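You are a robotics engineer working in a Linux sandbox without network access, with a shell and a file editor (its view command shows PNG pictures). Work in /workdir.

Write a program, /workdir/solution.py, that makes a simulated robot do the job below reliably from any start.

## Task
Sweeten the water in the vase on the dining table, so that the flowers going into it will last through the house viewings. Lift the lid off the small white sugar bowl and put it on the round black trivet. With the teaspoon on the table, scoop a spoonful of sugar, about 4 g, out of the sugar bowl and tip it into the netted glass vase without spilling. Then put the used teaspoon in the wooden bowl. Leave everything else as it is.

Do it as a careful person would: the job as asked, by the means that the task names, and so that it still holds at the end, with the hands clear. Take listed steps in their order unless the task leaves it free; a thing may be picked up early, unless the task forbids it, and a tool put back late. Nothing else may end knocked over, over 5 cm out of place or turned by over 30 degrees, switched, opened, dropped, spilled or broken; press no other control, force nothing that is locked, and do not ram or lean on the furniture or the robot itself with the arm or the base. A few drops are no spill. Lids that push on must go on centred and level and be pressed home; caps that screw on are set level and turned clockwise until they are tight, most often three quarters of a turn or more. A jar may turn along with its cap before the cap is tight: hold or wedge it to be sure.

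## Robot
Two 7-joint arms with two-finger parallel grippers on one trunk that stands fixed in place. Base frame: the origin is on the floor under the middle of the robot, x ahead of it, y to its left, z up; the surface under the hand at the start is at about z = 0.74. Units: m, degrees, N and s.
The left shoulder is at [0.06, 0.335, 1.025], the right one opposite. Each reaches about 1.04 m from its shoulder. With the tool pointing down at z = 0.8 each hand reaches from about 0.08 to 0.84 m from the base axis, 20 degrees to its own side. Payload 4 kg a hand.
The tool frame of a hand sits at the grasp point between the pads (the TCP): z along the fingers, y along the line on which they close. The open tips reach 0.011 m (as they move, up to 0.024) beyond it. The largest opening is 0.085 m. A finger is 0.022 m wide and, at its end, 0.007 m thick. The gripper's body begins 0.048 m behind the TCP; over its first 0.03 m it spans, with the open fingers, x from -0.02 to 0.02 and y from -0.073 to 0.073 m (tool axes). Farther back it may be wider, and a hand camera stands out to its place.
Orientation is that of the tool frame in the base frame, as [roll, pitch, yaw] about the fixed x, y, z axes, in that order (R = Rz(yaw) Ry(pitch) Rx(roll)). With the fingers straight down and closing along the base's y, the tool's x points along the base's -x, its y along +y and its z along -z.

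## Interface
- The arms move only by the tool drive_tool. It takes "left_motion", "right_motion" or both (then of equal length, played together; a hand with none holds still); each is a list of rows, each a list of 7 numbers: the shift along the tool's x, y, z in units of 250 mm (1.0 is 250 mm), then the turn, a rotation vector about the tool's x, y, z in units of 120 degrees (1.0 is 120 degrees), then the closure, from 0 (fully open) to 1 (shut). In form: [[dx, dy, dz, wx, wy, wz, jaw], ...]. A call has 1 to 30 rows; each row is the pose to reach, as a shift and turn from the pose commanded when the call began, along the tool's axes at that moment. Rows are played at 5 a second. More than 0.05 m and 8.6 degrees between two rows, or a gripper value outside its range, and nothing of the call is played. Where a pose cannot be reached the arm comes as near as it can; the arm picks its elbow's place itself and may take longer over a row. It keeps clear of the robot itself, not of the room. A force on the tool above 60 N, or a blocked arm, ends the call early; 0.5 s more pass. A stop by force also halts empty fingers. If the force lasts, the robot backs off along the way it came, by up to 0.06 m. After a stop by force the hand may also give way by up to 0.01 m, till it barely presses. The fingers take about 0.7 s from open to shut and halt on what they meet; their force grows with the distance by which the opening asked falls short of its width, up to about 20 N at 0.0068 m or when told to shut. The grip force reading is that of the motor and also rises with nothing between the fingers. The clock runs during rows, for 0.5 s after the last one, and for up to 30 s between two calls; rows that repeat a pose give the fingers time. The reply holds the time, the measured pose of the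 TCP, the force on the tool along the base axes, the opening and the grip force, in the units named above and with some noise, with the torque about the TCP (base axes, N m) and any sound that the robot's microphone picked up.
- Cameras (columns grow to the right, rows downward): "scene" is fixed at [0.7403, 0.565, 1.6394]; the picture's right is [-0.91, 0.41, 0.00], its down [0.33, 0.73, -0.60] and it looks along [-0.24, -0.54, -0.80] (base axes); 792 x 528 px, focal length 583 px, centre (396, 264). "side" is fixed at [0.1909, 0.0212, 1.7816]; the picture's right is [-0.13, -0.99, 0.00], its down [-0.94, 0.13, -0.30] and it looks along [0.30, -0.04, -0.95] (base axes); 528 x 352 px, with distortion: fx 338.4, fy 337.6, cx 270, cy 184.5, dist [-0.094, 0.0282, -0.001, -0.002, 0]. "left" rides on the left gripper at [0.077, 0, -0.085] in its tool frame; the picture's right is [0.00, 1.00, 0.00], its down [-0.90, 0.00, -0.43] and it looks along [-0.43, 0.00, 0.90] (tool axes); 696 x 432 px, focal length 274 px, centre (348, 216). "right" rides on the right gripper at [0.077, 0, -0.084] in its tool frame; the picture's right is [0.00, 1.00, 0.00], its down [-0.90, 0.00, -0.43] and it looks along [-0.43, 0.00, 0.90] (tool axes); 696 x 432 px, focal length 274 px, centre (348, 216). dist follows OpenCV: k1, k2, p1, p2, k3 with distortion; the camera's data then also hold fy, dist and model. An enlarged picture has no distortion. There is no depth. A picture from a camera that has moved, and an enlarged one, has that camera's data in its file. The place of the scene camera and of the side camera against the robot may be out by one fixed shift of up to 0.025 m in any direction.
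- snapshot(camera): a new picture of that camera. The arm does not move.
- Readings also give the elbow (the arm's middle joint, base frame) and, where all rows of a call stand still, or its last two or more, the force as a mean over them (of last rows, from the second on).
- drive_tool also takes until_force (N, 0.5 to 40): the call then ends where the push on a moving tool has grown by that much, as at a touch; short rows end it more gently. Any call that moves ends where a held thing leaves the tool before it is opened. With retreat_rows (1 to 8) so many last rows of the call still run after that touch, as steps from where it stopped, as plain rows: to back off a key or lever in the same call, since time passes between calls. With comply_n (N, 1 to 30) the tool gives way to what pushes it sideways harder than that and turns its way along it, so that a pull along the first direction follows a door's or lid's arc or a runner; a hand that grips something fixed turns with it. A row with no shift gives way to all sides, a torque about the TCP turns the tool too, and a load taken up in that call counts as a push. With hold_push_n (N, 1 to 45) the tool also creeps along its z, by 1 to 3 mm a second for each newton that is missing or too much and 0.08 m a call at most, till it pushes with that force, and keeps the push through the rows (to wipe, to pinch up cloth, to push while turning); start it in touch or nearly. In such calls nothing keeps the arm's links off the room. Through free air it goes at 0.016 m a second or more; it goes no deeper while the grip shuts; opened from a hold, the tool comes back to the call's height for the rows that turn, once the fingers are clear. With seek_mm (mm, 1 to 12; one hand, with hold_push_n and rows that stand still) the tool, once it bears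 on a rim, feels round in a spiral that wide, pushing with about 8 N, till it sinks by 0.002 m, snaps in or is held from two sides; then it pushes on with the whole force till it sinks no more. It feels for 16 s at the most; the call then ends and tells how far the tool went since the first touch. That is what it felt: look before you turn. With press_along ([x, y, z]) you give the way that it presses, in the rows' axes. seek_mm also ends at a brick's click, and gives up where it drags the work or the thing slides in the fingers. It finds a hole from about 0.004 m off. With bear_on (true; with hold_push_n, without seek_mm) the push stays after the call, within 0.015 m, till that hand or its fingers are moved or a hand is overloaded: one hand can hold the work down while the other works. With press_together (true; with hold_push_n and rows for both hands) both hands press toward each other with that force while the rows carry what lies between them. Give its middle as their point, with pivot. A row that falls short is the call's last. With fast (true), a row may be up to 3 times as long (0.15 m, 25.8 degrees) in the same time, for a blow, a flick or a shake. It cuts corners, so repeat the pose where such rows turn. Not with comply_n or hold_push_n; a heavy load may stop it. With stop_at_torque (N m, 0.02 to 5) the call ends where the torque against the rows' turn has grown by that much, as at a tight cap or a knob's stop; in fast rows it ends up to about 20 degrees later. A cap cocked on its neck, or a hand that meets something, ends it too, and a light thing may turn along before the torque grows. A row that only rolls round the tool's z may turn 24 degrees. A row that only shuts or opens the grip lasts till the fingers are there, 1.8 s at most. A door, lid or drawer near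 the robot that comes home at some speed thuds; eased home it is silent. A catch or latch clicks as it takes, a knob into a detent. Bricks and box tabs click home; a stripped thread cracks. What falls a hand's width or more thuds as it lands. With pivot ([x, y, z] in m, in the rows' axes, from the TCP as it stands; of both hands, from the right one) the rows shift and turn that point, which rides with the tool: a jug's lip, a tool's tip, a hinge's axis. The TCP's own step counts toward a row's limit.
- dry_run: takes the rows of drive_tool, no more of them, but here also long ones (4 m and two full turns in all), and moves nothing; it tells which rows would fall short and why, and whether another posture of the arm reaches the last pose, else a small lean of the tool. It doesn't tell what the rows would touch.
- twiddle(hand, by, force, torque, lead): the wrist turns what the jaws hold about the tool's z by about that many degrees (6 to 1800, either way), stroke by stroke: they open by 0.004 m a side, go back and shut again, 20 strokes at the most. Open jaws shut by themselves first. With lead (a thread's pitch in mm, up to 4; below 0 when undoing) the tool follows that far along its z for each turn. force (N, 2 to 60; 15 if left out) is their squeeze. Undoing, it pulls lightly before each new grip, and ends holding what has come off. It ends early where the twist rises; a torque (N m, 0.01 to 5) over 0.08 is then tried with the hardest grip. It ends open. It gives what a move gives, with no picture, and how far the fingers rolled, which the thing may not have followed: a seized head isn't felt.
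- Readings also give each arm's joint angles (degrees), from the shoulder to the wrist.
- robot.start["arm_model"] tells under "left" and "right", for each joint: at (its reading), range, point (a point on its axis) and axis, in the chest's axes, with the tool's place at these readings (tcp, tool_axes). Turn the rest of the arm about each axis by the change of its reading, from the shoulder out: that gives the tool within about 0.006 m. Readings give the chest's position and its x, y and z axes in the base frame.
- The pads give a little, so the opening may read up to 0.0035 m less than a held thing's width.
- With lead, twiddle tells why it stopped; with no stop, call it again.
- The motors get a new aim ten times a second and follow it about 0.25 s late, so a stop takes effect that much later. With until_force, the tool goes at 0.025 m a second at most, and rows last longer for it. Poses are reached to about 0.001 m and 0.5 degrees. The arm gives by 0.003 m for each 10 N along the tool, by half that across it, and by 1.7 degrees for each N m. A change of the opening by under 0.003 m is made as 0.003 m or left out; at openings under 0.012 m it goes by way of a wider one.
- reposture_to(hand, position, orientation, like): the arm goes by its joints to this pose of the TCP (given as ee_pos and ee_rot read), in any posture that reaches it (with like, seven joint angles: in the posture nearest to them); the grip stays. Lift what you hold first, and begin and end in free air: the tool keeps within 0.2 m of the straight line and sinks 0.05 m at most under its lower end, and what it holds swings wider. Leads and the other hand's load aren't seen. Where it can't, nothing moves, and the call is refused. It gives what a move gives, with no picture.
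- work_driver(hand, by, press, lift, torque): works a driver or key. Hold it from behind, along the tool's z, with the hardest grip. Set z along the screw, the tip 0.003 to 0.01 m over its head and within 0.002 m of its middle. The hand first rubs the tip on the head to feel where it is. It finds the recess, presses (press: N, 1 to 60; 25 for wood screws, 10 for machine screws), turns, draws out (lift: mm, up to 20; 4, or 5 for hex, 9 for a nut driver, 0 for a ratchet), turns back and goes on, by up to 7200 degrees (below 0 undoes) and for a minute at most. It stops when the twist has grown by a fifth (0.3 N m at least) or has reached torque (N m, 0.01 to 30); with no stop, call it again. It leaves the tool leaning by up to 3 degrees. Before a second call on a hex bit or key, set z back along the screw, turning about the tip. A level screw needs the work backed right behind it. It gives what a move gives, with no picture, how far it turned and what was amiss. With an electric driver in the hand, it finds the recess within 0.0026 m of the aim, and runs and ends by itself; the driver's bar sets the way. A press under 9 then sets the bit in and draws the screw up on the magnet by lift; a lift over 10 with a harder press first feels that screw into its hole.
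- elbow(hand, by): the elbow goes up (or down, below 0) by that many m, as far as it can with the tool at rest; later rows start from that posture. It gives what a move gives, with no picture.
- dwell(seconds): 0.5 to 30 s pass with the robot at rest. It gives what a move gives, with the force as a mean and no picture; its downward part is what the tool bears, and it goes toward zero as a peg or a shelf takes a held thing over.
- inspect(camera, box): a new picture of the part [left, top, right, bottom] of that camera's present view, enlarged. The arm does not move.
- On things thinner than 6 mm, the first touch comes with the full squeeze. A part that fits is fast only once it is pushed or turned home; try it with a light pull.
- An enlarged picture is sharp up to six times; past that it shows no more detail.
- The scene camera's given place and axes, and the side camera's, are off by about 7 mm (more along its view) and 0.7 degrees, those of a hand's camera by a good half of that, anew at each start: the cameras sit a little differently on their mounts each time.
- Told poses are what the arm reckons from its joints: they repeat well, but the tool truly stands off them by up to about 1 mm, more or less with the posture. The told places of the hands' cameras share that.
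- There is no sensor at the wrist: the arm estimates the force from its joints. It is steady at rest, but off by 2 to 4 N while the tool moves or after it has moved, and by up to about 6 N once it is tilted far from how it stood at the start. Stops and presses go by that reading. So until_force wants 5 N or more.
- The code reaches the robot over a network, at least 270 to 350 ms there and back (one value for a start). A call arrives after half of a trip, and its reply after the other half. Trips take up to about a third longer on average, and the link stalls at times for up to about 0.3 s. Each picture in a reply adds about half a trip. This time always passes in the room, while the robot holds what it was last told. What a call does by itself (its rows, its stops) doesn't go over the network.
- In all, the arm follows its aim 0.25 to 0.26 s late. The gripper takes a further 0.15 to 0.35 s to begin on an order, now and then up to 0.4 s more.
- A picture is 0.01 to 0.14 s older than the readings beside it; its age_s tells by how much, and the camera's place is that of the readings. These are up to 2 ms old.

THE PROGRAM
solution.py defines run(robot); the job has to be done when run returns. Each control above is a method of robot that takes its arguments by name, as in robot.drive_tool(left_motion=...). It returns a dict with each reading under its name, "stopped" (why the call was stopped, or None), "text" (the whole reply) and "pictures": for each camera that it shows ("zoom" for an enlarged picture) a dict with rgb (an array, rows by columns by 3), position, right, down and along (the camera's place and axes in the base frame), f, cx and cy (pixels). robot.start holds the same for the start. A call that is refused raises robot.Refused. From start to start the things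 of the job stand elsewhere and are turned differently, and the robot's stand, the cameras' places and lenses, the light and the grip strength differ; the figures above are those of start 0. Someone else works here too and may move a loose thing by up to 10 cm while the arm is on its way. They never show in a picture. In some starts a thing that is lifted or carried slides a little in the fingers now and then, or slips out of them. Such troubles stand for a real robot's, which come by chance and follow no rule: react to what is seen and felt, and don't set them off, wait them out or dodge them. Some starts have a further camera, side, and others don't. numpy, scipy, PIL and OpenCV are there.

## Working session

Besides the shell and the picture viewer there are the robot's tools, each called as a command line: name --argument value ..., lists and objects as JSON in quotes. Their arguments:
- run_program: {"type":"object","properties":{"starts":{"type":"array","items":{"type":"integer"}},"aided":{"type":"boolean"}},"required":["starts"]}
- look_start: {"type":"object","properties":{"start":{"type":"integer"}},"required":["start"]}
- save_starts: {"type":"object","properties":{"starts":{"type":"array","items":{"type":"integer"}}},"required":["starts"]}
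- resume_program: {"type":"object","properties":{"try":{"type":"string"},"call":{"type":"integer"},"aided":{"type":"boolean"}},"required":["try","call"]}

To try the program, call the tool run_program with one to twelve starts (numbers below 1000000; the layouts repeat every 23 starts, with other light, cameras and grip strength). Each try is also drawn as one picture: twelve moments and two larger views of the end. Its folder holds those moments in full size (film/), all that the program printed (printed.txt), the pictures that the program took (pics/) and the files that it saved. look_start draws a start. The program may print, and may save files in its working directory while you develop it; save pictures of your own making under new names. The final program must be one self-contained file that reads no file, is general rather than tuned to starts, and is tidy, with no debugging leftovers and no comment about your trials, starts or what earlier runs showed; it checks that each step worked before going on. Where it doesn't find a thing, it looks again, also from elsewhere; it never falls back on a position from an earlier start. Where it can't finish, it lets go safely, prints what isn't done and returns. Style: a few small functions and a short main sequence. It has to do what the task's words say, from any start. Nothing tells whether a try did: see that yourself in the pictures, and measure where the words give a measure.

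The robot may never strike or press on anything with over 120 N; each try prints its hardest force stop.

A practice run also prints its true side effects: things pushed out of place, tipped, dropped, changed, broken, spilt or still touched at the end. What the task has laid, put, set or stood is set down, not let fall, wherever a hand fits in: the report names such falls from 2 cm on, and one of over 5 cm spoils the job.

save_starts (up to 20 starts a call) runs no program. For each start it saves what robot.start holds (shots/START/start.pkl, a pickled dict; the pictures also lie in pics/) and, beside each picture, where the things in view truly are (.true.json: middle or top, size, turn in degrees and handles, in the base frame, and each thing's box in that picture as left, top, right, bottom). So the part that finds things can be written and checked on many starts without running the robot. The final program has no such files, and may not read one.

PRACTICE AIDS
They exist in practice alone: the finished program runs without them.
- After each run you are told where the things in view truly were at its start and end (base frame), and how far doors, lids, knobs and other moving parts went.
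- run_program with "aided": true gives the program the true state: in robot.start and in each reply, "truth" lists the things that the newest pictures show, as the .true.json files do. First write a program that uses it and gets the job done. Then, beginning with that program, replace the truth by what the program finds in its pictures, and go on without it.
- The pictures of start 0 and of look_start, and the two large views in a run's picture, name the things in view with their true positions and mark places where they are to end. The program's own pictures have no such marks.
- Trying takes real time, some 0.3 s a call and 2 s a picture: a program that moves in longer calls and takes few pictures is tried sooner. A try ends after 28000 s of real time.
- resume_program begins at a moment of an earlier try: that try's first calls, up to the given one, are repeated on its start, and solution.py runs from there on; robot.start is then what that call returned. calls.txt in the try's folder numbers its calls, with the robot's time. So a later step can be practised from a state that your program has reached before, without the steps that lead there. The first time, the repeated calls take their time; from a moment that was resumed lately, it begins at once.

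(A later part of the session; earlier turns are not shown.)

```bash
cd /workdir; cat mk.sh; wc -l src/*
```

```text
#!/bin/bash
cd /workdir
case "$1" in
stub) cat src/a_geo.py dev/stub.py src/c_steps.py > solution.py;;
log) cat src/a_geo.py src/b_vis.py src/c_steps.py dev/log.py > solution.py;;
*) cat src/a_geo.py src/b_vis.py src/c_steps.py > solution.py;;
esac
python3 -m py_compile solution.py && wc -l solution.py
  267 src/a_geo.py
  248 src/b_vis.py
  280 src/c_steps.py
  795 total
```

```bash
cd /workdir; cat src/a_geo.py src/b_vis.py
```

```text
"""Put the sugar bowl's lid on the trivet, tip a spoonful of sugar into the vase, and lay the teaspoon in
the wooden bowl. Units are metres and degrees, poses are 4x4 matrices, and `things` maps names to places."""
from collections import namedtuple
from itertools import permutations

import cv2
import numpy as np
from numpy.linalg import inv, norm, solve
from scipy.ndimage import map_coordinates
from scipy.optimize import differential_evolution, least_squares
from scipy.spatial.transform import Rotation

TABLE, FREE_AIR = .74, 1.1
# Radius and height of the round things. A thing's place is the middle of its foot.
SIZE = {"lid": (.039, .036), "sugar bowl": (.045, .065), "trivet": (.09, .018),
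        "vase": (.066, .198), "wooden bowl": (.087, .113)}


class Trouble(Exception):
    """A step went otherwise than planned."""


# ---------------------------------------------------------------- Poses

def frame(at=(0, 0, 0), yaw=0, pitch=0, roll=0):
    pose = np.eye(4)
    pose[:3, :3] = Rotation.from_euler("ZYX", [yaw, pitch, roll], degrees=True).as_matrix()
    pose[:3, 3] = at
    return pose


def tool(at, heading, lean):
    """The hand leaning from straight down toward a heading, its camera ahead and on top."""
    return frame(at, heading, -lean, 180)


def raised(pose, by):
    return frame((0, 0, by)) @ pose


def at_least(pose, height):
    return raised(pose, max(0, height - pose[2, 3]))


def placed(pose, points):
    return points @ pose[:3, :3].T + pose[:3, 3]


def bearing(vector):
    return np.degrees(np.arctan2(vector[1], vector[0]))


def apart(one, other):
    return norm(one[:2, 3] - other[:2, 3])


def to_pose(six):
    """A shift and rotation vector, or rows of them, as poses."""
    pose = np.zeros(six.shape[:-1] + (4, 4))
    pose[..., :3, :3] = Rotation.from_rotvec(six[..., 3:], degrees=True).as_matrix()
    pose[..., :3, 3], pose[..., 3, 3] = six[..., :3], 1
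    return pose


def offset(start, end):
    """Shift and rotation vector from one pose to another, in the first one's axes."""
    change = inv(start) @ end
    return np.hstack([change[..., :3, 3], Rotation.from_matrix(change[..., :3, :3]).as_rotvec(degrees=True)])


def steps(start, end, step, turn):
    """How many steps of this length and angle lie between two poses."""
    leg = offset(start, end)
    return max(norm(leg[..., :3], axis=-1).max() / step, norm(leg[..., 3:], axis=-1).max() / turn)


def between(poses, step=.04, turn=8):
    """Straight legs through the poses, cut into short steps."""
    path = []
    for start, end in zip(poses, poses[1:]):
        leg, count = offset(start, end), int(steps(start, end, step, turn)) + 1
        path += [start @ to_pose(leg * (k + 1) / count) for k in range(count)]


# The spoon's frame lies under its middle on the table, x toward its tip.
TIP, HOLLOW = frame((.07, 0, .009)), frame((.047, 0, .009))
# The tool's pose in the frames of the lid and of the spoon. The shut pads' lower corner bears the handle.
KNOB_GRIP = tool((0, 0, .032), 0, 30) @ frame((0, 0, -.017))
HANDLE_GRIP = tool((-.029, 0, .0006), 0, 60) @ frame((.011, 0, -.0238))
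UPRIGHT_GRIP = tool((-.025, 0, .0006), 0, 0) @ frame((0, 0, -.0238))


# ---------------------------------------------------------------- The arms

SHOULDER = {"left": np.array([.06, .335, 1.025]), "right": np.array([.06, -.335, 1.025])}
UPPER_ARM, FOREARM, WRIST_TO_TCP = .4208, .3143, .3095
# Each joint's distance from the one before, the axis that it turns about (1 is y, 2 is z), and its usable range.
LENGTHS, AXES = (0, 0, 0, UPPER_ARM, 0, FOREARM, WRIST_TO_TCP), (2, 1, 2, 1, 2, 1, 2)
LOWEST, HIGHEST = np.array([(-175, -100, -175, 5, -175, -117, -175), (175, 100, 175, 145, 175, 117, 175)])
JOINT_SIGNS = {"left": np.array([-1, 1, 1, 1, 1, 1, 1]), "right": np.array([1, 1, -1, 1, -1, 1, -1])}
# Balls that cover the hand and its camera: x, y, z in the tool frame, radius.
HAND = [(0, 0, .01, .015), (0, 0, -.03, .035), (0, 0, -.08, .055), (0, 0, -.15, .045),
        (0, 0, -.23, .05), (0, 0, -.31, .055), (.08, 0, -.1, .04)]
# The robot's own pole and arm bases as upright cylinders: x, y, top, radius.
TRUNK = [(0, 0, 2, .1), (.06, .335, 1.1, .1), (.06, -.335, 1.1, .1)]
# A way to do a stage: the gripped thing's path, the hand's route there, and the joint angles before and after.
# An ease of 1 keeps amply clear of joint limits and obstacles, EASY needs no bettering, and 0 leaves no margin.
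Option, EASY = namedtuple("Option", "ease path route joints end"), .7


def gaps(poses, grip, cylinders):
    """The gaps beside and above upright cylinders, of the hand and its load: (cylinder, ball, step, route)."""
    balls = np.array([*HAND, (*(inv(grip) @ HOLLOW)[:3, 3], .025)])
    x, y, z, _ = np.moveaxis(poses @ np.c_[balls[:, :3], np.ones(len(balls))].T, (2, 3), (0, 1))
    pairs = [(np.hypot(x - cx, y - cy) - radius, z - top) for cx, cy, top, radius in cylinders]
    return np.swapaxes(pairs, 0, 1) - balls[:, 3, None, None]


def postures(side, pose):
    """The two sets of joint angles that reach a pose with the elbow up, the less twisted wrist first."""
    wrist = pose[:3, 3] - WRIST_TO_TCP * pose[:3, 2] - SHOULDER[side]
    cosine = (wrist @ wrist - UPPER_ARM ** 2 - FOREARM ** 2) / (2 * UPPER_ARM * FOREARM)
    elbow = np.arccos(np.clip(cosine, -1, 1))
    tilt = np.arccos(wrist[2] / norm(wrist)) - np.angle(UPPER_ARM + FOREARM * np.exp(1j * elbow))
    hand = inv(frame(yaw=bearing(wrist), pitch=np.degrees(tilt + elbow))) @ pose @ frame(yaw=180)
    angles = Rotation.from_matrix(hand[:3, :3]).as_euler("ZYZ", degrees=True)
    mirrored = (angles * (1, -1, 1) + (360, 180, 360)) % 360 - 180
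    return [np.r_[bearing(wrist), np.degrees(tilt), 0, np.degrees(elbow), rest]
            for rest in sorted((angles, mirrored), key=lambda a: abs(a[0]) + abs(a[2]) / 2)]


def rehearse(side, joints, goals):
    """The joint angles with which the arm would follow each of many routes, turning its joints as little as it can."""
    for goal in goals @ frame(yaw=180):
        links = [frame(SHOULDER[side])]
        for length, axis, angles in zip(LENGTHS, AXES, joints.T):
            links.append(links[-1] @ to_pose(np.outer(angles, np.eye(6)[3 + axis]) + length * np.eye(6)[2]))
        seen = inv(links[-1]) @ links[1:]
        axes = seen[range(7), :, :3, AXES]
        effect = np.dstack([np.cross(seen[..., :3, 3], axes), .3 * axes]).swapaxes(0, 1)
        error = offset(links[-1], goal) * np.repeat([np.degrees(1), .3], 3)
        joints = joints + (effect @ solve(effect.swapaxes(1, 2) @ effect + 1e-4 * np.eye(6), error[..., None]))[..., 0]
        yield joints


def joint_room(side, joints, goals):
    """For each route, how far the joints keep from their limits, less what a slight tilt of the tool
    would change, and their angles at the end."""
    one, other = (np.array([*rehearse(side, joints, goals @ frame(pitch=tilt, roll=tilt))]) for tilt in (1.5, -1.5))
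    middle = (one + other) / 2
    return (np.minimum(middle - LOWEST, HIGHEST - middle) - abs(one - other)).min((0, 2)), middle[-1]


def ways(side, start, joints, goal, may_swing):
    """Routes to a pose with the joint angles that they start from: straight legs with the hand
    turned aside half way, or down from the end of a swing."""
    halfway = start @ to_pose(offset(start, goal) / 2)
    for twist in (0, 60, -60, 180):
        middle = frame(yaw=twist) @ halfway
        middle[:3, 3] = halfway[:3, 3]
        yield joints, [start, start, middle, goal]
    if may_swing:
        above = at_least(goal, FREE_AIR)
        for angles in postures(side, above):
            yield angles, [above] * 4


class Arm:
    def __init__(self, robot, side):
        self.robot, self.side, self.jaw = robot, side, 0
        self.held = None  # name of what the fingers hold
        self.grip = np.eye(4)  # the tool's pose in the frame of what it holds, or is about to
        self.origin = None  # the tool's pose where it took hold
        self.correction = np.eye(4)  # how the hand's camera sits off its told mount
        # How often that camera has not shown what it should. An overexposed one is distrusted from the outset.
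        self.doubts = 3 if robot.start["pictures"][side]["rgb"].mean() > 180 else 0
        self.read(robot.start)
        self.aim = self.ahead(frame((.6, self.pose[1, 3], 0)))  # bearing of this arm's part of the table

    def read(self, reply):
        self.pose = frame(reply[self.side + "_ee_pos"], *reply[self.side + "_ee_rot"][::-1])
        self.joints = reply[self.side + "_joint angles"] * JOINT_SIGNS[self.side]
        self.opening = reply[self.side + "_opening"]

    def unseen(self, what):
        self.doubts += 1
        return Trouble(what)

    def ahead(self, place):
        return bearing(place[:3, 3] - SHOULDER[self.side])

    def move(self, *poses, step=.04, turn=8, jaw=None, exact=True, **touch):
        """Go through the poses. With until_force the move ends at a touch; any other stop is trouble."""
        self.jaw = self.jaw if jaw is None else jaw
        path = between([self.pose, *poses], step, turn)
        for part in np.split(path, range(30, len(path), 30)):
            rows = [[*row, self.jaw] for row in (offset(self.pose, part) / np.repeat([.25, 120], 3)).tolist()]
            reply = self.robot.drive_tool(**{self.side + "_motion": rows}, **touch)
            self.read(reply)
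            if self.held and (self.opening < .0015 or "left the tool" in (reply["stopped"] or "")):
                name, self.held = self.held, None
                raise Trouble(f"the {name} slipped out")
            if reply["stopped"] and touch:
                return
            if reply["stopped"] or exact and steps(self.pose, part[-1], .012, 4) > 1:
                raise Trouble(reply["stopped"] or "the arm fell short of its aim")

    def carry(self, *poses, **how):
        """Move the gripped thing through these poses."""
        self.move(*poses @ self.grip, **how)

    def swing(self, pose, joints=None):
        """Rise toward free air and go to a pose there by the joints."""
        if self.pose[2, 3] < FREE_AIR - .01:
            self.move(at_least(self.pose, FREE_AIR), exact=False)
        like = JOINT_SIGNS[self.side] * (postures(self.side, pose)[0] if joints is None else joints)
        turn = Rotation.from_matrix(pose[:3, :3]).as_euler("xyz", degrees=True)
        self.read(self.robot.reposture_to(hand=self.side, position=pose[:3, 3].tolist(),
                                          orientation=turn.tolist(), like=like.tolist()))

    def park(self):
        self.swing(tool((.38, 1.2 * SHOULDER[self.side][1], 1.25), 0, 30))

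    def options(self, things, name, plan, after):
        """The paths that plan(place, heading) offers at a thing, by each way there from here or after an option."""
        place = things[name]
        start = (after.path[-1] @ self.grip, after.end) if after else (self.pose, self.joints)
        paths, joints, routes = zip(*[
            (path, joints, [*route, *path @ self.grip])
            for aside in sorted(range(-100, 101, 10), key=abs) for path in plan(place, self.ahead(place) + aside)
            for joints, route in ways(self.side, *start, path[0] @ self.grip, not (after or self.held))])
        routes = np.swapaxes(routes, 0, 1)
        posts = [(*things[other][:2, 3], things[other][2, 3] + height, radius)
                 for other, (radius, height) in SIZE.items() if other != self.held]
        # The way across is raised till it clears whatever it passes over.
        across = between(routes[1:4])
        beside, above = gaps(across, self.grip, posts)
        height = np.where(beside < .04, across[..., 2, 3] - above + .03, 0).max((0, 1, 2), initial=TABLE + .12)
        routes[1:4, :, 2, 3] = np.maximum(routes[1:4, :, 2, 3], height)
        room, ends = joint_room(self.side, np.array(joints), between(routes, .03, 5))
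        others = [(x, y, top, radius) for x, y, top, radius in posts if norm(place[:2, 3] - (x, y)) > radius]
        clear = [gaps(between(part), self.grip, cylinders).max(0).min((0, 1, 2))
                 for part, cylinders in ((routes, TRUNK), (routes[3:], others))]
        ease = 1 - norm(np.maximum(1 - np.array([room / 30, np.min(clear, 0) / .03]), 0), axis=0)
        return [*map(Option, ease, paths, routes[:5].swapaxes(0, 1), joints, ends)]

    def easiest(self, things, stage, *later, after=None):
        """The option for a stage, a thing's name and a plan, that is easiest together with the later stages."""
        tried = []
        for option in sorted(self.options(things, *stage, after), key=lambda option: -option.ease.round(1)):
            if len(tried) == 4 or any(other.ease > min(option.ease - .1, EASY) for other in tried):
                break
            if all(abs(option.end - other.end).max() > 30 for other in tried):
                onward = self.easiest(things, *later, after=option).ease if later else 1
                tried.append(option._replace(ease=min(option.ease, onward)))
        return max(tried, key=lambda option: option.ease)

    def travel(self, things, *stages, **how):
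        """Go to the start of the easiest path for the first stage, and return that path."""
        option = self.easiest(things, *stages)
        if option.ease < -1:
            raise Trouble("out of reach: " + ", ".join(name for name, _ in stages))
        if option.joints is not self.joints:
            self.swing(option.route[0], option.joints)
        self.move(*option.route[1:], **how)
        return option.path


# ---------------------------------------------------------------- Seeing

def blur(image, sigma):
    return cv2.GaussianBlur(image, (0, 0), sigma)


def sample(layer, pixels):
    return map_coordinates(layer, [pixels[..., 1], pixels[..., 0]], order=1)


def edges(image, sigma):
    """Three complex layers: the direction of any edge, as twice its normal's angle, and the ways in
    which the picture gets bluer and whiter. Their size tends to 1 where the edge is clear."""
    smooth = blur(image, sigma)
    slope = (cv2.Sobel(smooth, -1, 1, 0) + 1j * cv2.Sobel(smooth, -1, 0, 1)) * sigma
    direction = (slope ** 2).sum(-1) / ((abs(slope) ** 2).sum(-1) + .06)
    white, blue = slope[..., 2], slope[..., 2] - .85 * slope[..., 1]
    return np.array([direction, blue / np.hypot(abs(blue), .06), white / np.hypot(abs(white), .5)])


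def outline(*lines):
    """Lines as short strokes, (stroke, end, 6). A line runs anticlockwise from above; its points
    are x, y, z and the weights of the three kinds of edge."""
    return np.concatenate([np.stack([line[:-1], line[1:]], 1) for line in lines])


def rings(*sizes):
    angle = np.linspace(0, 2 * np.pi, 61)
    circle = np.c_[np.cos(angle), np.sin(angle)]
    return outline(*[np.c_[radius * circle, np.tile(rest, (61, 1))] for radius, *rest in sizes])


def spoon_outline(*weights):
    """Both sides of the spoon from the handle's end to the tip, from its half width and height in mm."""
    shape = np.array([
        (-69.3, 0, 2), (-68.5, 2.7, 2), (-65, 4.1, 2.2), (-55, 4.2, 2.5), (-44, 4.2, 3.2), (-32, 3.8, 5),
        (-19, 3.3, 7.5), (-6, 2.5, 10.3), (7, 1.9, 12.9), (21, 2.1, 13.8), (24.8, 4.1, 12.4), (27.8, 7.9, 11.1),
        (34, 12.5, 10.1), (42.3, 14.5, 9.4), (52.8, 13.7, 9.4), (61, 10.7, 9.6), (66.8, 7.1, 10.1),
        (69.8, 3.5, 10.4), (69.3, 0, 10.4)]) / 1000
    points = [np.interp(np.linspace(0, len(shape) - 1, 55), range(len(shape)), values) for values in shape.T]
    side = np.c_[np.transpose(points), np.tile(weights, (55, 1))]
    return outline(side[::-1], side * (1, -1, 1, 1, 1, 1))


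# Unlike the open sugar bowl, the lid stays white inside its rim.
OUTLINE = {"lid": rings((.04, .008, 2, 0, 2), (.0335, .006, -1, 0, 2)),
           "sugar bowl": rings((.0405, .063, 1, 1, 0), (.0335, .064, 1, -.5, 0)),
           "trivet": rings((.09, .016, 1, 0, 0), (.081, .018, 1, 0, 0)),
           "vase": rings((.0405, .195, 1, 0, 0), (.0345, .197, 1, 0, 0)),
           "wooden bowl": rings((.087, .112, 1, 0, 0), (.082, .113, 1, 0, 0)),
           "spoon": spoon_outline(.5, 1.5, 0), "held spoon": spoon_outline(1, .7, 0)}
OUTLINE["upturned spoon"] = OUTLINE["spoon"].copy()
OUTLINE["upturned spoon"][..., 2] = .0155 - OUTLINE["spoon"][..., 2] - .07 * OUTLINE["spoon"][..., 0]
# The fit that a thing has to reach among all that is on the table, and near its known place.
FIT_IN_SURVEY = {"lid": 1.2, "trivet": .45, "vase": .55, "wooden bowl": .48, "spoon": 1.1}
FIT_NEARBY = {"lid": 1.1, "sugar bowl": .55, "trivet": .22, "vase": .38, "wooden bowl": .3, "spoon": .6}


class View:
    """One picture with its camera's pose."""

    def __init__(self, picture, correction):
        self.image = picture["rgb"].astype(np.float32) / 255
        self.focal, self.centre = picture["f"], np.array([picture["cx"], picture["cy"]]) - .5
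        self.told = np.eye(4)
        self.told[:3] = np.transpose([picture[key] for key in ("right", "down", "along", "position")])
        self.pose = self.told @ correction

    def pixels(self, points):
        local = (points - self.pose[:3, 3]) @ self.pose[:3, :3]
        return self.centre + self.focal * local[..., :2] / np.maximum(local[..., 2:], 1e-3)

    def on_table(self, pixels):
        rays = np.c_[(pixels - self.centre) / self.focal, np.ones(len(pixels))] @ self.pose[:3, :3].T
        return self.pose[:3, 3] + rays * (TABLE + .0015 - self.pose[2, 3]) / rays[:, 2:]

    def patch(self, points):
        return cv2.remap(blur(self.image, .7), self.pixels(points).astype(np.float32), None, cv2.INTER_LINEAR)

    def shows(self, pixels):
        """Which pixels lie in the picture and clear of the open fingers."""
        across, down = np.moveaxis((pixels - self.centre) / self.focal, -1, 0)
        clear = (down < .1 + np.maximum(abs(across) - .6, 0) * .55) | (abs(across) < .3) & (down < .62)
        return clear & (pixels > 3).all(-1) & (pixels < np.array(self.image.shape[1::-1]) - 4).all(-1)


def calibrate(views):
    """How the camera sits off its told mount: the correction that makes the views agree on the table top."""
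    grid = np.mgrid[0:696:4, 0:432:4].reshape(2, -1).T.astype(float)
    pairs = [(one, other, grid[one.shows(grid) & other.shows(other.pixels(one.on_table(grid)))])
             for one, other in permutations(views, 2)]

    def mismatch(error):
        for view in views:
            view.pose = view.told @ to_pose(error * scale)
        return np.concatenate([sample(detail[one], pixels) - sample(detail[other], other.pixels(one.on_table(pixels)))
                               for one, other, pixels in pairs] + [error * .02])

    error, scale, detail = np.zeros(6), np.repeat([.001, .1], 3), {}
    for sigma in (5, 2.5, 1.2):
        for view in views:
            red = view.image[..., 0].astype(float)
            band = blur(red, sigma) - blur(red, 3 * sigma)
            detail[view] = band / np.sqrt(blur(band ** 2, 4 * sigma) + 4e-5)
        error = least_squares(mismatch, error, loss="cauchy", f_scale=.5, max_nfev=15).x
    mismatch(error)
    return to_pose(error * scale)


def search(views, name, near, reach, cell=.002):
    """The best fit of a thing's outline to the views, and its place: within reach (x, y) of a pose, at its height."""
    strokes = OUTLINE[name]
    x, y = np.meshgrid(*[np.arange(-far - 50 * cell, far + 50 * cell, cell) for far in reach])
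    plane = np.dstack([x, y, np.full_like(x, strokes[..., 2].mean())]) + near[:3, 3]
    shown = np.array([view.shows(view.pixels(plane)) for view in views])
    fields = sum(edges(view.patch(plane), 1) * mask for view, mask in zip(views, shown))
    fields = (fields / np.maximum(shown.sum(0), 1) ** .75).astype(np.complex64)

    def fit(part, yaw):
        flat = (part[..., 0] + 1j * part[..., 1]) * np.exp(1j * np.radians(yaw)) / cell
        inward = 1j * np.exp(1j * np.angle(flat[:, 1] - flat[:, 0]))
        weights = (part[:, 0, 3:] / np.c_[inward ** 2, inward, inward]).astype(np.complex64)
        corners, total = flat.mean(1) + 50.5 + 50.5j, 0
        for stroke, kind in np.argwhere(weights):
            row, column = int(corners[stroke].imag), int(corners[stroke].real)
            total += fields[kind, row:row - 100, column:column - 100] * weights[stroke, kind]
        return total.real / len(part)

    # Each quarter of the spoon has to fit, so that no mere edge or bar passes for it.
    yaws, parts = (range(0, 360, 6), np.split(strokes, 4)) if name == "spoon" else ([0], [strokes])
    found = []
    for yaw in yaws:
        weakest = np.min([fit(part, yaw) for part in parts], 0)
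        middle = plane[50:, 50:][np.unravel_index(weakest.argmax(), weakest.shape)]
        found.append((weakest.max(), frame((*middle[:2], near[2, 3]), yaw)))
    return max(found, key=lambda one: one[0])


def match(view, fields, strokes, poses):
    """How well an outline lies on a view's edges, for each of some poses."""
    ends = view.pixels(np.einsum("pij,sej->psei", poses[:, :3, :3], strokes[..., :3]) + poses[:, None, None, :3, 3])
    inward = -1j * np.exp(1j * np.angle((ends[:, :, 1] - ends[:, :, 0]) @ (1, 1j)))
    return sum(weights * sample(field, ends.mean(2)) / inward ** power
               for field, weights, power in zip(fields, strokes[:, 0, 3:].T, (2, 1, 1)) if weights.any()).real.mean(1)


def refine(views, name, pose, slack, pivot=np.eye(4)):
    """Shift and turn a pose at a pivot on it, by the slack (mm and degrees) at most, till the outline fits best."""
    def moved(shares):
        return pose @ pivot @ inv(to_pose(shares.T * slack * np.repeat([.001, 1], 3))) @ inv(pivot)

    def misfit(shares):
        fits = [match(view, field, OUTLINE[name], moved(shares)) for view, field in zip(views, fields)]
        return .02 * (shares ** 2).sum(0) - np.mean(fits, 0)

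    tries = np.random.default_rng(0).uniform(-1, 1, (150, 6))
    for sigma in (3, 1.2):
        fields = [edges(view.image, sigma * max(1, view.focal / 600)) for view in views]
        best = differential_evolution(
            misfit, [(-1, 1)] * 6, strategy="rand1bin", maxiter=30, tol=0, mutation=.5, recombination=.9,
            seed=0, polish=False, init=tries, updating="deferred", vectorized=True)
        tries = best.population
    return -best.fun, moved(best.x)


def look(arm):
    return View(arm.robot.snapshot(camera=arm.side)["pictures"][arm.side], arm.correction)


def look_around(arm, aside):
    """Three views from high over the arm's part of the table."""
    base = frame(SHOULDER[arm.side], np.clip(arm.aim + aside, -35, 35))
    views = []
    for x, y, z, heading, lean in (.48, -.13, .11, 75, 27), (.61, 0, .16, 0, 48), (.48, .13, .11, -75, 27):
        pose = base @ tool((x, y, z), heading, lean)
        if not views:
            arm.swing(pose)
        arm.move(pose, jaw=0)
        views.append(look(arm))
    arm.park()
    return views


def note(things, name, place):
    things[name] = place
    if name == "lid" and place[2, 3] > TABLE + .05:
        things["sugar bowl"] = frame((*place[:2, 3], TABLE))


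def survey(arms, things):
    """Find all things from above, and look from elsewhere for those that don't show."""
    missing = list(FIT_IN_SURVEY)
    # The lid starts on the sugar bowl. Later it may also lie on the trivet or the table.
    heights = {"lid": (.058, .018, 0) if "lid" in things else (.058,)}
    for aside in (0, 20, -20):
        views = []
        for arm in arms:
            views += look_around(arm, aside)
            if not things and not aside:
                arm.correction = calibrate(views[-3:])
        # Either camera also counts by itself, for a little less, in case the other one sees badly.
        for name in missing.copy():
            found = [(trust, *search(some, name, frame((.7, 0, TABLE + up)), (.6, 1)))
                     for trust, some in ((1, views), (.8, views[:3]), (.8, views[3:]))
                     for up in heights.get(name, (0,))]
            trust, fit, place = max(found, key=lambda one: one[0] * one[1])
            if trust * fit > FIT_IN_SURVEY[name]:
                note(things, name, place)
                missing.remove(name)
        if not missing:
            return
    raise Trouble("nowhere to be seen: " + ", ".join(missing))


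def locate(arm, name, things):
    """True up a thing's place from where the hand is."""
    view = look(arm)
    fit, place = search([view], name, things[name], (.13, .13))
    if fit < FIT_NEARBY[name]:
        raise arm.unseen(f"the {name} is not in sight")
    note(things, name, refine([view], name, place, (4, 4, 0, 0, 0, 5 if name == "spoon" else 0))[1])


def lies_upturned(arm, spoon):
    view = look(arm)
    upright, upturned = (refine([view], name, spoon, (14, 4, 0, 0, 0, 5))[0] for name in ("spoon", "upturned spoon"))
    return upturned > upright + .14


def examine_spoon(arm):
    """See how the spoon has slid in the fingers, and return the share of its bowl that looks grainy or white."""
    view = look(arm)
    middle = view.pixels(placed(arm.pose @ inv(arm.grip), np.array([.03, 0, .003])))
    box = np.r_[middle - (96, 60), middle + (96, 60)].astype(int).tolist()
    close = View(arm.robot.inspect(camera=arm.side, box=box)["pictures"]["zoom"], arm.correction)
    pinch = frame((-.025, 0, .005), 0, -11)
    fit, spoon = refine([view, close], "held spoon", arm.pose @ inv(HANDLE_GRIP), (30, 2, 1, 2, 30, .7), pinch)
    if fit < .4:
        raise arm.unseen("the spoon sits askew in the fingers")
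    arm.grip = inv(spoon) @ arm.pose
    x, y = np.mgrid[-1:1:140j, -1:1:100j]
    grey = close.patch(placed(spoon @ HOLLOW, np.dstack([.022 * x, .014 * y, 0 * x]))).mean(2)
    slope = np.tensordot((1, 1j), np.gradient(blur(grey, .7)), 1)
    streaks = np.hypot(blur((slope ** 2).real, 5), blur((slope ** 2).imag, 5))
    grain, light = np.sqrt(abs(blur(abs(slope) ** 2, 5) - streaks) / 2), blur(grey, 5)
    return ((grain > .035 * light) | (light > .88))[x ** 2 + y ** 2 < .8].mean()
```

```bash
cd /workdir; cat src/c_steps.py
```

```text
# ---------------------------------------------------------------- Plans: paths of the gripped thing at a place

def spoon_at(place, heading, ahead, up, pitch, roll=0, point=TIP):
    """The spoon's pose with one of its points ahead of and above a place."""
    return place @ frame(yaw=heading) @ frame((ahead, 0, up), 0, pitch, roll) @ inv(point)


def from_above(place, heading):
    down = frame(place[:3, 3], heading)
    yield [raised(down, .045), down]


def onto_trivet(trivet, heading):
    return from_above(raised(trivet, SIZE["trivet"][1]), heading)


def overturning(place, heading):
    """End over end, till the spoon leans on its tip."""
    keys = [(.07, .06, 0), (.03, .04, 45), (-.02, .03, 90), (-.07, .02, 125), (-.07, .006, 125)]
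    yield [spoon_at(place, heading, *key) for key in keys]


def scooping(bowl, heading):
    """Down to the floor, along it and up the far wall; then a tilt back settles the heap over the bowl."""
    keys = [(.055, .11, 25), (.015, .08, 40), (.004, .05, 50), (-.001, .025, 59), (-.001, .0095, 62),
            (.012, .0095, 54), (.022, .0105, 47), (.03, .017, 39), (.034, .025, 32), (.035, .035, 25),
            (.034, .045, 18), (.031, .057, 9), (.027, .07, 1), (.023, .1, -5), (.023, .11, -15), (.023, .12, -5)]
    yield [spoon_at(bowl, heading, *key) for key in keys]


def returning(bowl, heading):
    """Tip the spoon out inside the sugar bowl."""
    keys = [(.023, .12, -5), (.023, .08, 0), (.005, .05, 55), (.005, .1, 50)]
    yield [spoon_at(bowl, heading, *key) for key in keys]


def pouring(vase, heading):
    """Over the mouth, a roll to either side, and back."""
    keys = [(-.03, .24, -5, 0), (0, .22, -4, 0), (0, .215, 10, 40), (0, .215, 20, 60), (0, .215, 25, 100),
            (0, .215, 10, 40), (-.03, .24, -5, 0)]
    for way in (1, -1):
        yield [spoon_at(vase, heading, ahead, up, pitch, way * roll, HOLLOW) for ahead, up, pitch, roll in keys]


def laying(bowl, heading):
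    yield [spoon_at(bowl, heading, .038, up, 38) for up in (.13, .018)]


SCOOP, POUR, LAY = ("sugar bowl", scooping), ("vase", pouring), ("wooden bowl", laying)
OVERTURN = ("clear place", overturning)


# ---------------------------------------------------------------- The job

def best_arm(arms, things, grip, *stages):
    """The arm that gets through the stages more easily, between equals the nearer one, and its first option."""
    found = []
    for arm in sorted(arms, key=lambda arm: sum(norm(things[name][:3, 3] - SHOULDER[arm.side]) for name, _ in stages)):
        arm.grip = grip
        option = arm.easiest(things, *stages)
        found.append((arm, option._replace(ease=option.ease - .1 * arm.doubts ** 2)))
        if found[-1][1].ease > EASY:
            break
    return max(found, key=lambda one: one[1].ease)


def approach(arm, things, *stages, **how):
    """Hover at the start of the first stage's path until its thing is seen to lie where the path
    expects it. Return the path, trued up."""
    name = stages[0][0]
    for _ in range(4):
        place = things[name]
        path = arm.travel(things, *stages, **how)
        locate(arm, name, things)
        if steps(place, things[name], .012, 10) < 1:
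            return things[name] @ inv(place) @ path
    raise Trouble(f"the {name} keeps moving")


def close_on(arm, name, least, most):
    arm.move(arm.pose, jaw=1)
    if not least < arm.opening < most:
        raise Trouble(f"the fingers missed the {name}")
    arm.held, arm.origin = name, arm.pose


def release(arm, jaw):
    arm.held = None
    arm.move(arm.pose, jaw=jaw)
    arm.move(raised(arm.pose, .05), step=.015)


def move_lid(arms, things):
    stages = ("lid", from_above), ("trivet", onto_trivet)
    arm, _ = best_arm(arms, things, KNOB_GRIP, *stages)
    _, down = approach(arm, things, *stages, jaw=.45)
    arm.carry(down, until_force=10)
    close_on(arm, "lid", .014, .026)
    arm.carry(raised(down, .03), step=.01)
    _, down = approach(arm, things, stages[1])
    arm.carry(raised(down, .015), step=.015)
    arm.carry(raised(down, -.006), step=.003, until_force=6)
    release(arm, .45)
    things["lid"] = frame(down[:3, 3])
    locate(arm, "lid", things)
    locate(arm, "trivet", things)
    if apart(things["lid"], things["trivet"]) > .04:
        raise Trouble("the lid is not on the trivet")
    arm.park()


def clear_place(things):
    """A place for the spoon across the sugar bowl from the trivet, within reach and out of the way of all things."""
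    bowl = things["sugar bowl"][:2, 3]
    at = 2 * bowl - things["trivet"][:2, 3]
    bounds = [(SHOULDER["left" if at[1] > 0 else "right"][:2], 0, .66), (bowl, 0, .28)]
    bounds += [(things[name][:2, 3], radius + .1, np.inf) for name, (radius, _) in SIZE.items()]
    for centre, least, most in 3 * bounds:
        at = centre + (at - centre) * np.clip(norm(at - centre), least, most) / norm(at - centre)
    return frame((*at, TABLE))


def pinch_handle(arm, spoon):
    """Lay the spoon level by pressing the handle's flat end onto the table, then shut on the handle's edges."""
    press = spoon @ frame((-.026, 0, .0016))
    arm.carry(raised(press, .04), jaw=1)
    arm.carry(raised(press, .007), step=.015)
    arm.carry(raised(press, -.004), step=.0015, until_force=5)
    arm.carry(raised(press, .008))
    arm.carry(raised(spoon, .012), jaw=.72)
    arm.carry(spoon, step=.005)
    close_on(arm, "spoon", .006, .011)


def turn_spoon(arms, things, goal):
    """Bring the spoon, barely lifted, to another place and turn it there."""
    def turning(spoon, ahead):
        for flip in (0, 180):
            hand = UPRIGHT_GRIP @ frame(yaw=flip) @ inv(UPRIGHT_GRIP)
            yaws = [(bearing(pose[:3, 0]) + flip - ahead + 180) % 360 - 180 + ahead - flip for pose in (spoon, goal)]
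            across = [spoon, *(frame(goal[:3, 3], yaw) for yaw in np.linspace(*yaws, 4))]
            yield [raised(spoon, .054), spoon, *raised(across, .012), goal] @ hand

    arm, _ = best_arm(arms, things, UPRIGHT_GRIP, ("spoon", turning))
    _, down, *onward = approach(arm, things, ("spoon", turning), jaw=.3) @ UPRIGHT_GRIP
    arm.grip = inv(things["spoon"]) @ down
    pinch_handle(arm, things["spoon"])
    arm.move(*onward, step=.02)
    things["spoon"] = goal
    release(arm, .7)
    arm.park()


def reach_for_spoon(arms, things, *later):
    """Hover at the spoon with the arm that suits the later stages, after turning the spoon if that helps.
    Return the arm, the spoon's pose and its way low over the table to the clear place."""
    def lifting(spoon, _):
        clear = frame(things["clear place"][:3, 3], bearing(spoon[:3, 0]))
        yield [raised(spoon, .045), spoon, raised(spoon, .03), raised(clear, .03)]

    things["clear place"] = clear_place(things)
    arm, option = best_arm(arms, things, HANDLE_GRIP, ("spoon", lifting), *later)
    if option.ease < .5:
        other, turned = best_arm(arms, things, HANDLE_GRIP, ("clear place", from_above), *later)
        if turned.ease > option.ease + .1:
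            turn_spoon(arms, things, turned.path[1])
            arm, other.grip = other, HANDLE_GRIP
    _, spoon, *onward = approach(arm, things, ("spoon", lifting), *later, jaw=.3)
    return arm, spoon, onward


def take_spoon(arms, things, *later):
    """Take the spoon by its handle, and return the arm that holds it."""
    arm, spoon, onward = reach_for_spoon(arms, things, *later)
    upturned = lies_upturned(arm, spoon)
    if upturned:
        arm.park()
        arm, spoon, onward = reach_for_spoon(arms, things, OVERTURN)
    pinch_handle(arm, spoon)
    arm.carry(*onward, step=.01)
    if upturned:
        arm.carry(*arm.travel(things, OVERTURN), step=.015)
        release(arm, .6)
        raise Trouble("the spoon lay upside down and had to be turned over")
    examine_spoon(arm)
    return arm


def scoop(arm, things):
    path = approach(arm, things, SCOOP, POUR, LAY)
    examine_spoon(arm)
    if norm(offset(HANDLE_GRIP, arm.grip)[:3]) > .02:
        raise Trouble("the spoon has slid too far to reach the sugar")
    arm.carry(path[1], step=.015, turn=6)
    arm.held = "spoonful"
    arm.carry(*path[2:-3], step=.007, turn=4.5)
    arm.carry(*path[-3:], step=.012, turn=4)
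    if examine_spoon(arm) < .85:
        raise arm.unseen("the spoon came up short")
    arm.carry(path[-1], turn=4)


def pour(arm, things):
    path = approach(arm, things, POUR, LAY, step=.02, turn=4)
    if examine_spoon(arm) < .7:
        raise Trouble("the sugar was lost on the way")
    things["sugar"] = things["vase"]  # from here on, no second spoonful is fetched
    for _ in range(3):
        arm.carry(*path[1:-2], path[-3], step=.012, turn=6)
        arm.carry(*path[-2:], step=.02)
        if examine_spoon(arm) < .6:
            arm.held = "spoon"
            return
    raise Trouble("the sugar stays on the spoon")


def sweeten(arms, things):
    if "sugar" in things:
        print("Not certain: that all of the sugar went into the vase; no more is added")
        return
    arm = take_spoon(arms, things, SCOOP, POUR, LAY)
    scoop(arm, things)
    pour(arm, things)


def put_away(arms, things):
    arm = next((arm for arm in arms if arm.held), None) or take_spoon(arms, things, LAY)
    _, down = approach(arm, things, LAY)
    examine_spoon(arm)
    arm.carry(down, step=.015)
    release(arm, .75)
    arm.move(raised(arm.pose, .06), jaw=.3)
    locate(arm, "wooden bowl", things)
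    fit, spoon = refine([look(arm)], "spoon", down, (20, 20, 15, 0, 15, 30))
    if fit < .65 or apart(spoon, things["wooden bowl"]) > .06:
        raise Trouble("the spoon is not seen in the wooden bowl")
    arm.park()


def let_go(arm, things):
    """Return any sugar to its bowl, set down what the hand holds where it came from, and get clear."""
    if arm.held == "spoonful":
        arm.move(raised(arm.pose, .05), step=.01)
        arm.carry(*approach(arm, things, ("sugar bowl", returning), step=.02, turn=4), step=.012, turn=6)
        arm.held = "spoon"
    if arm.held:
        arm.grip = inv(things[arm.held]) @ arm.origin
        arm.carry(arm.travel(things, (arm.held, from_above))[1], step=.005, until_force=8)
    if arm.jaw > .45:
        release(arm, .45)
    arm.park()


def succeeds(robot, *actions):
    try:
        for action, *arguments in actions:
            action(*arguments)
        return True
    except (Trouble, robot.Refused) as trouble:
        print("Trouble:", trouble)
        return False


def run(robot):
    arms, things = [Arm(robot, side) for side in SHOULDER], {}
    jobs = [(move_lid, "put the lid on the trivet"),
            (sweeten, "tip a spoonful of sugar into the vase"),
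            (put_away, "lay the spoon in the wooden bowl")]
    for _ in range(10):
        cleared = all([succeeds(robot, (let_go, arm, things)) for arm in arms])
        if cleared and succeeds(robot, (survey, arms, things)):
            while jobs and succeeds(robot, (jobs[0][0], arms, things)):
                del jobs[0]
        if not jobs:
            return
    for arm in arms:
        succeeds(robot, (let_go, arm, things))
    print("Not done:", "; ".join(what for _, what in jobs))
```

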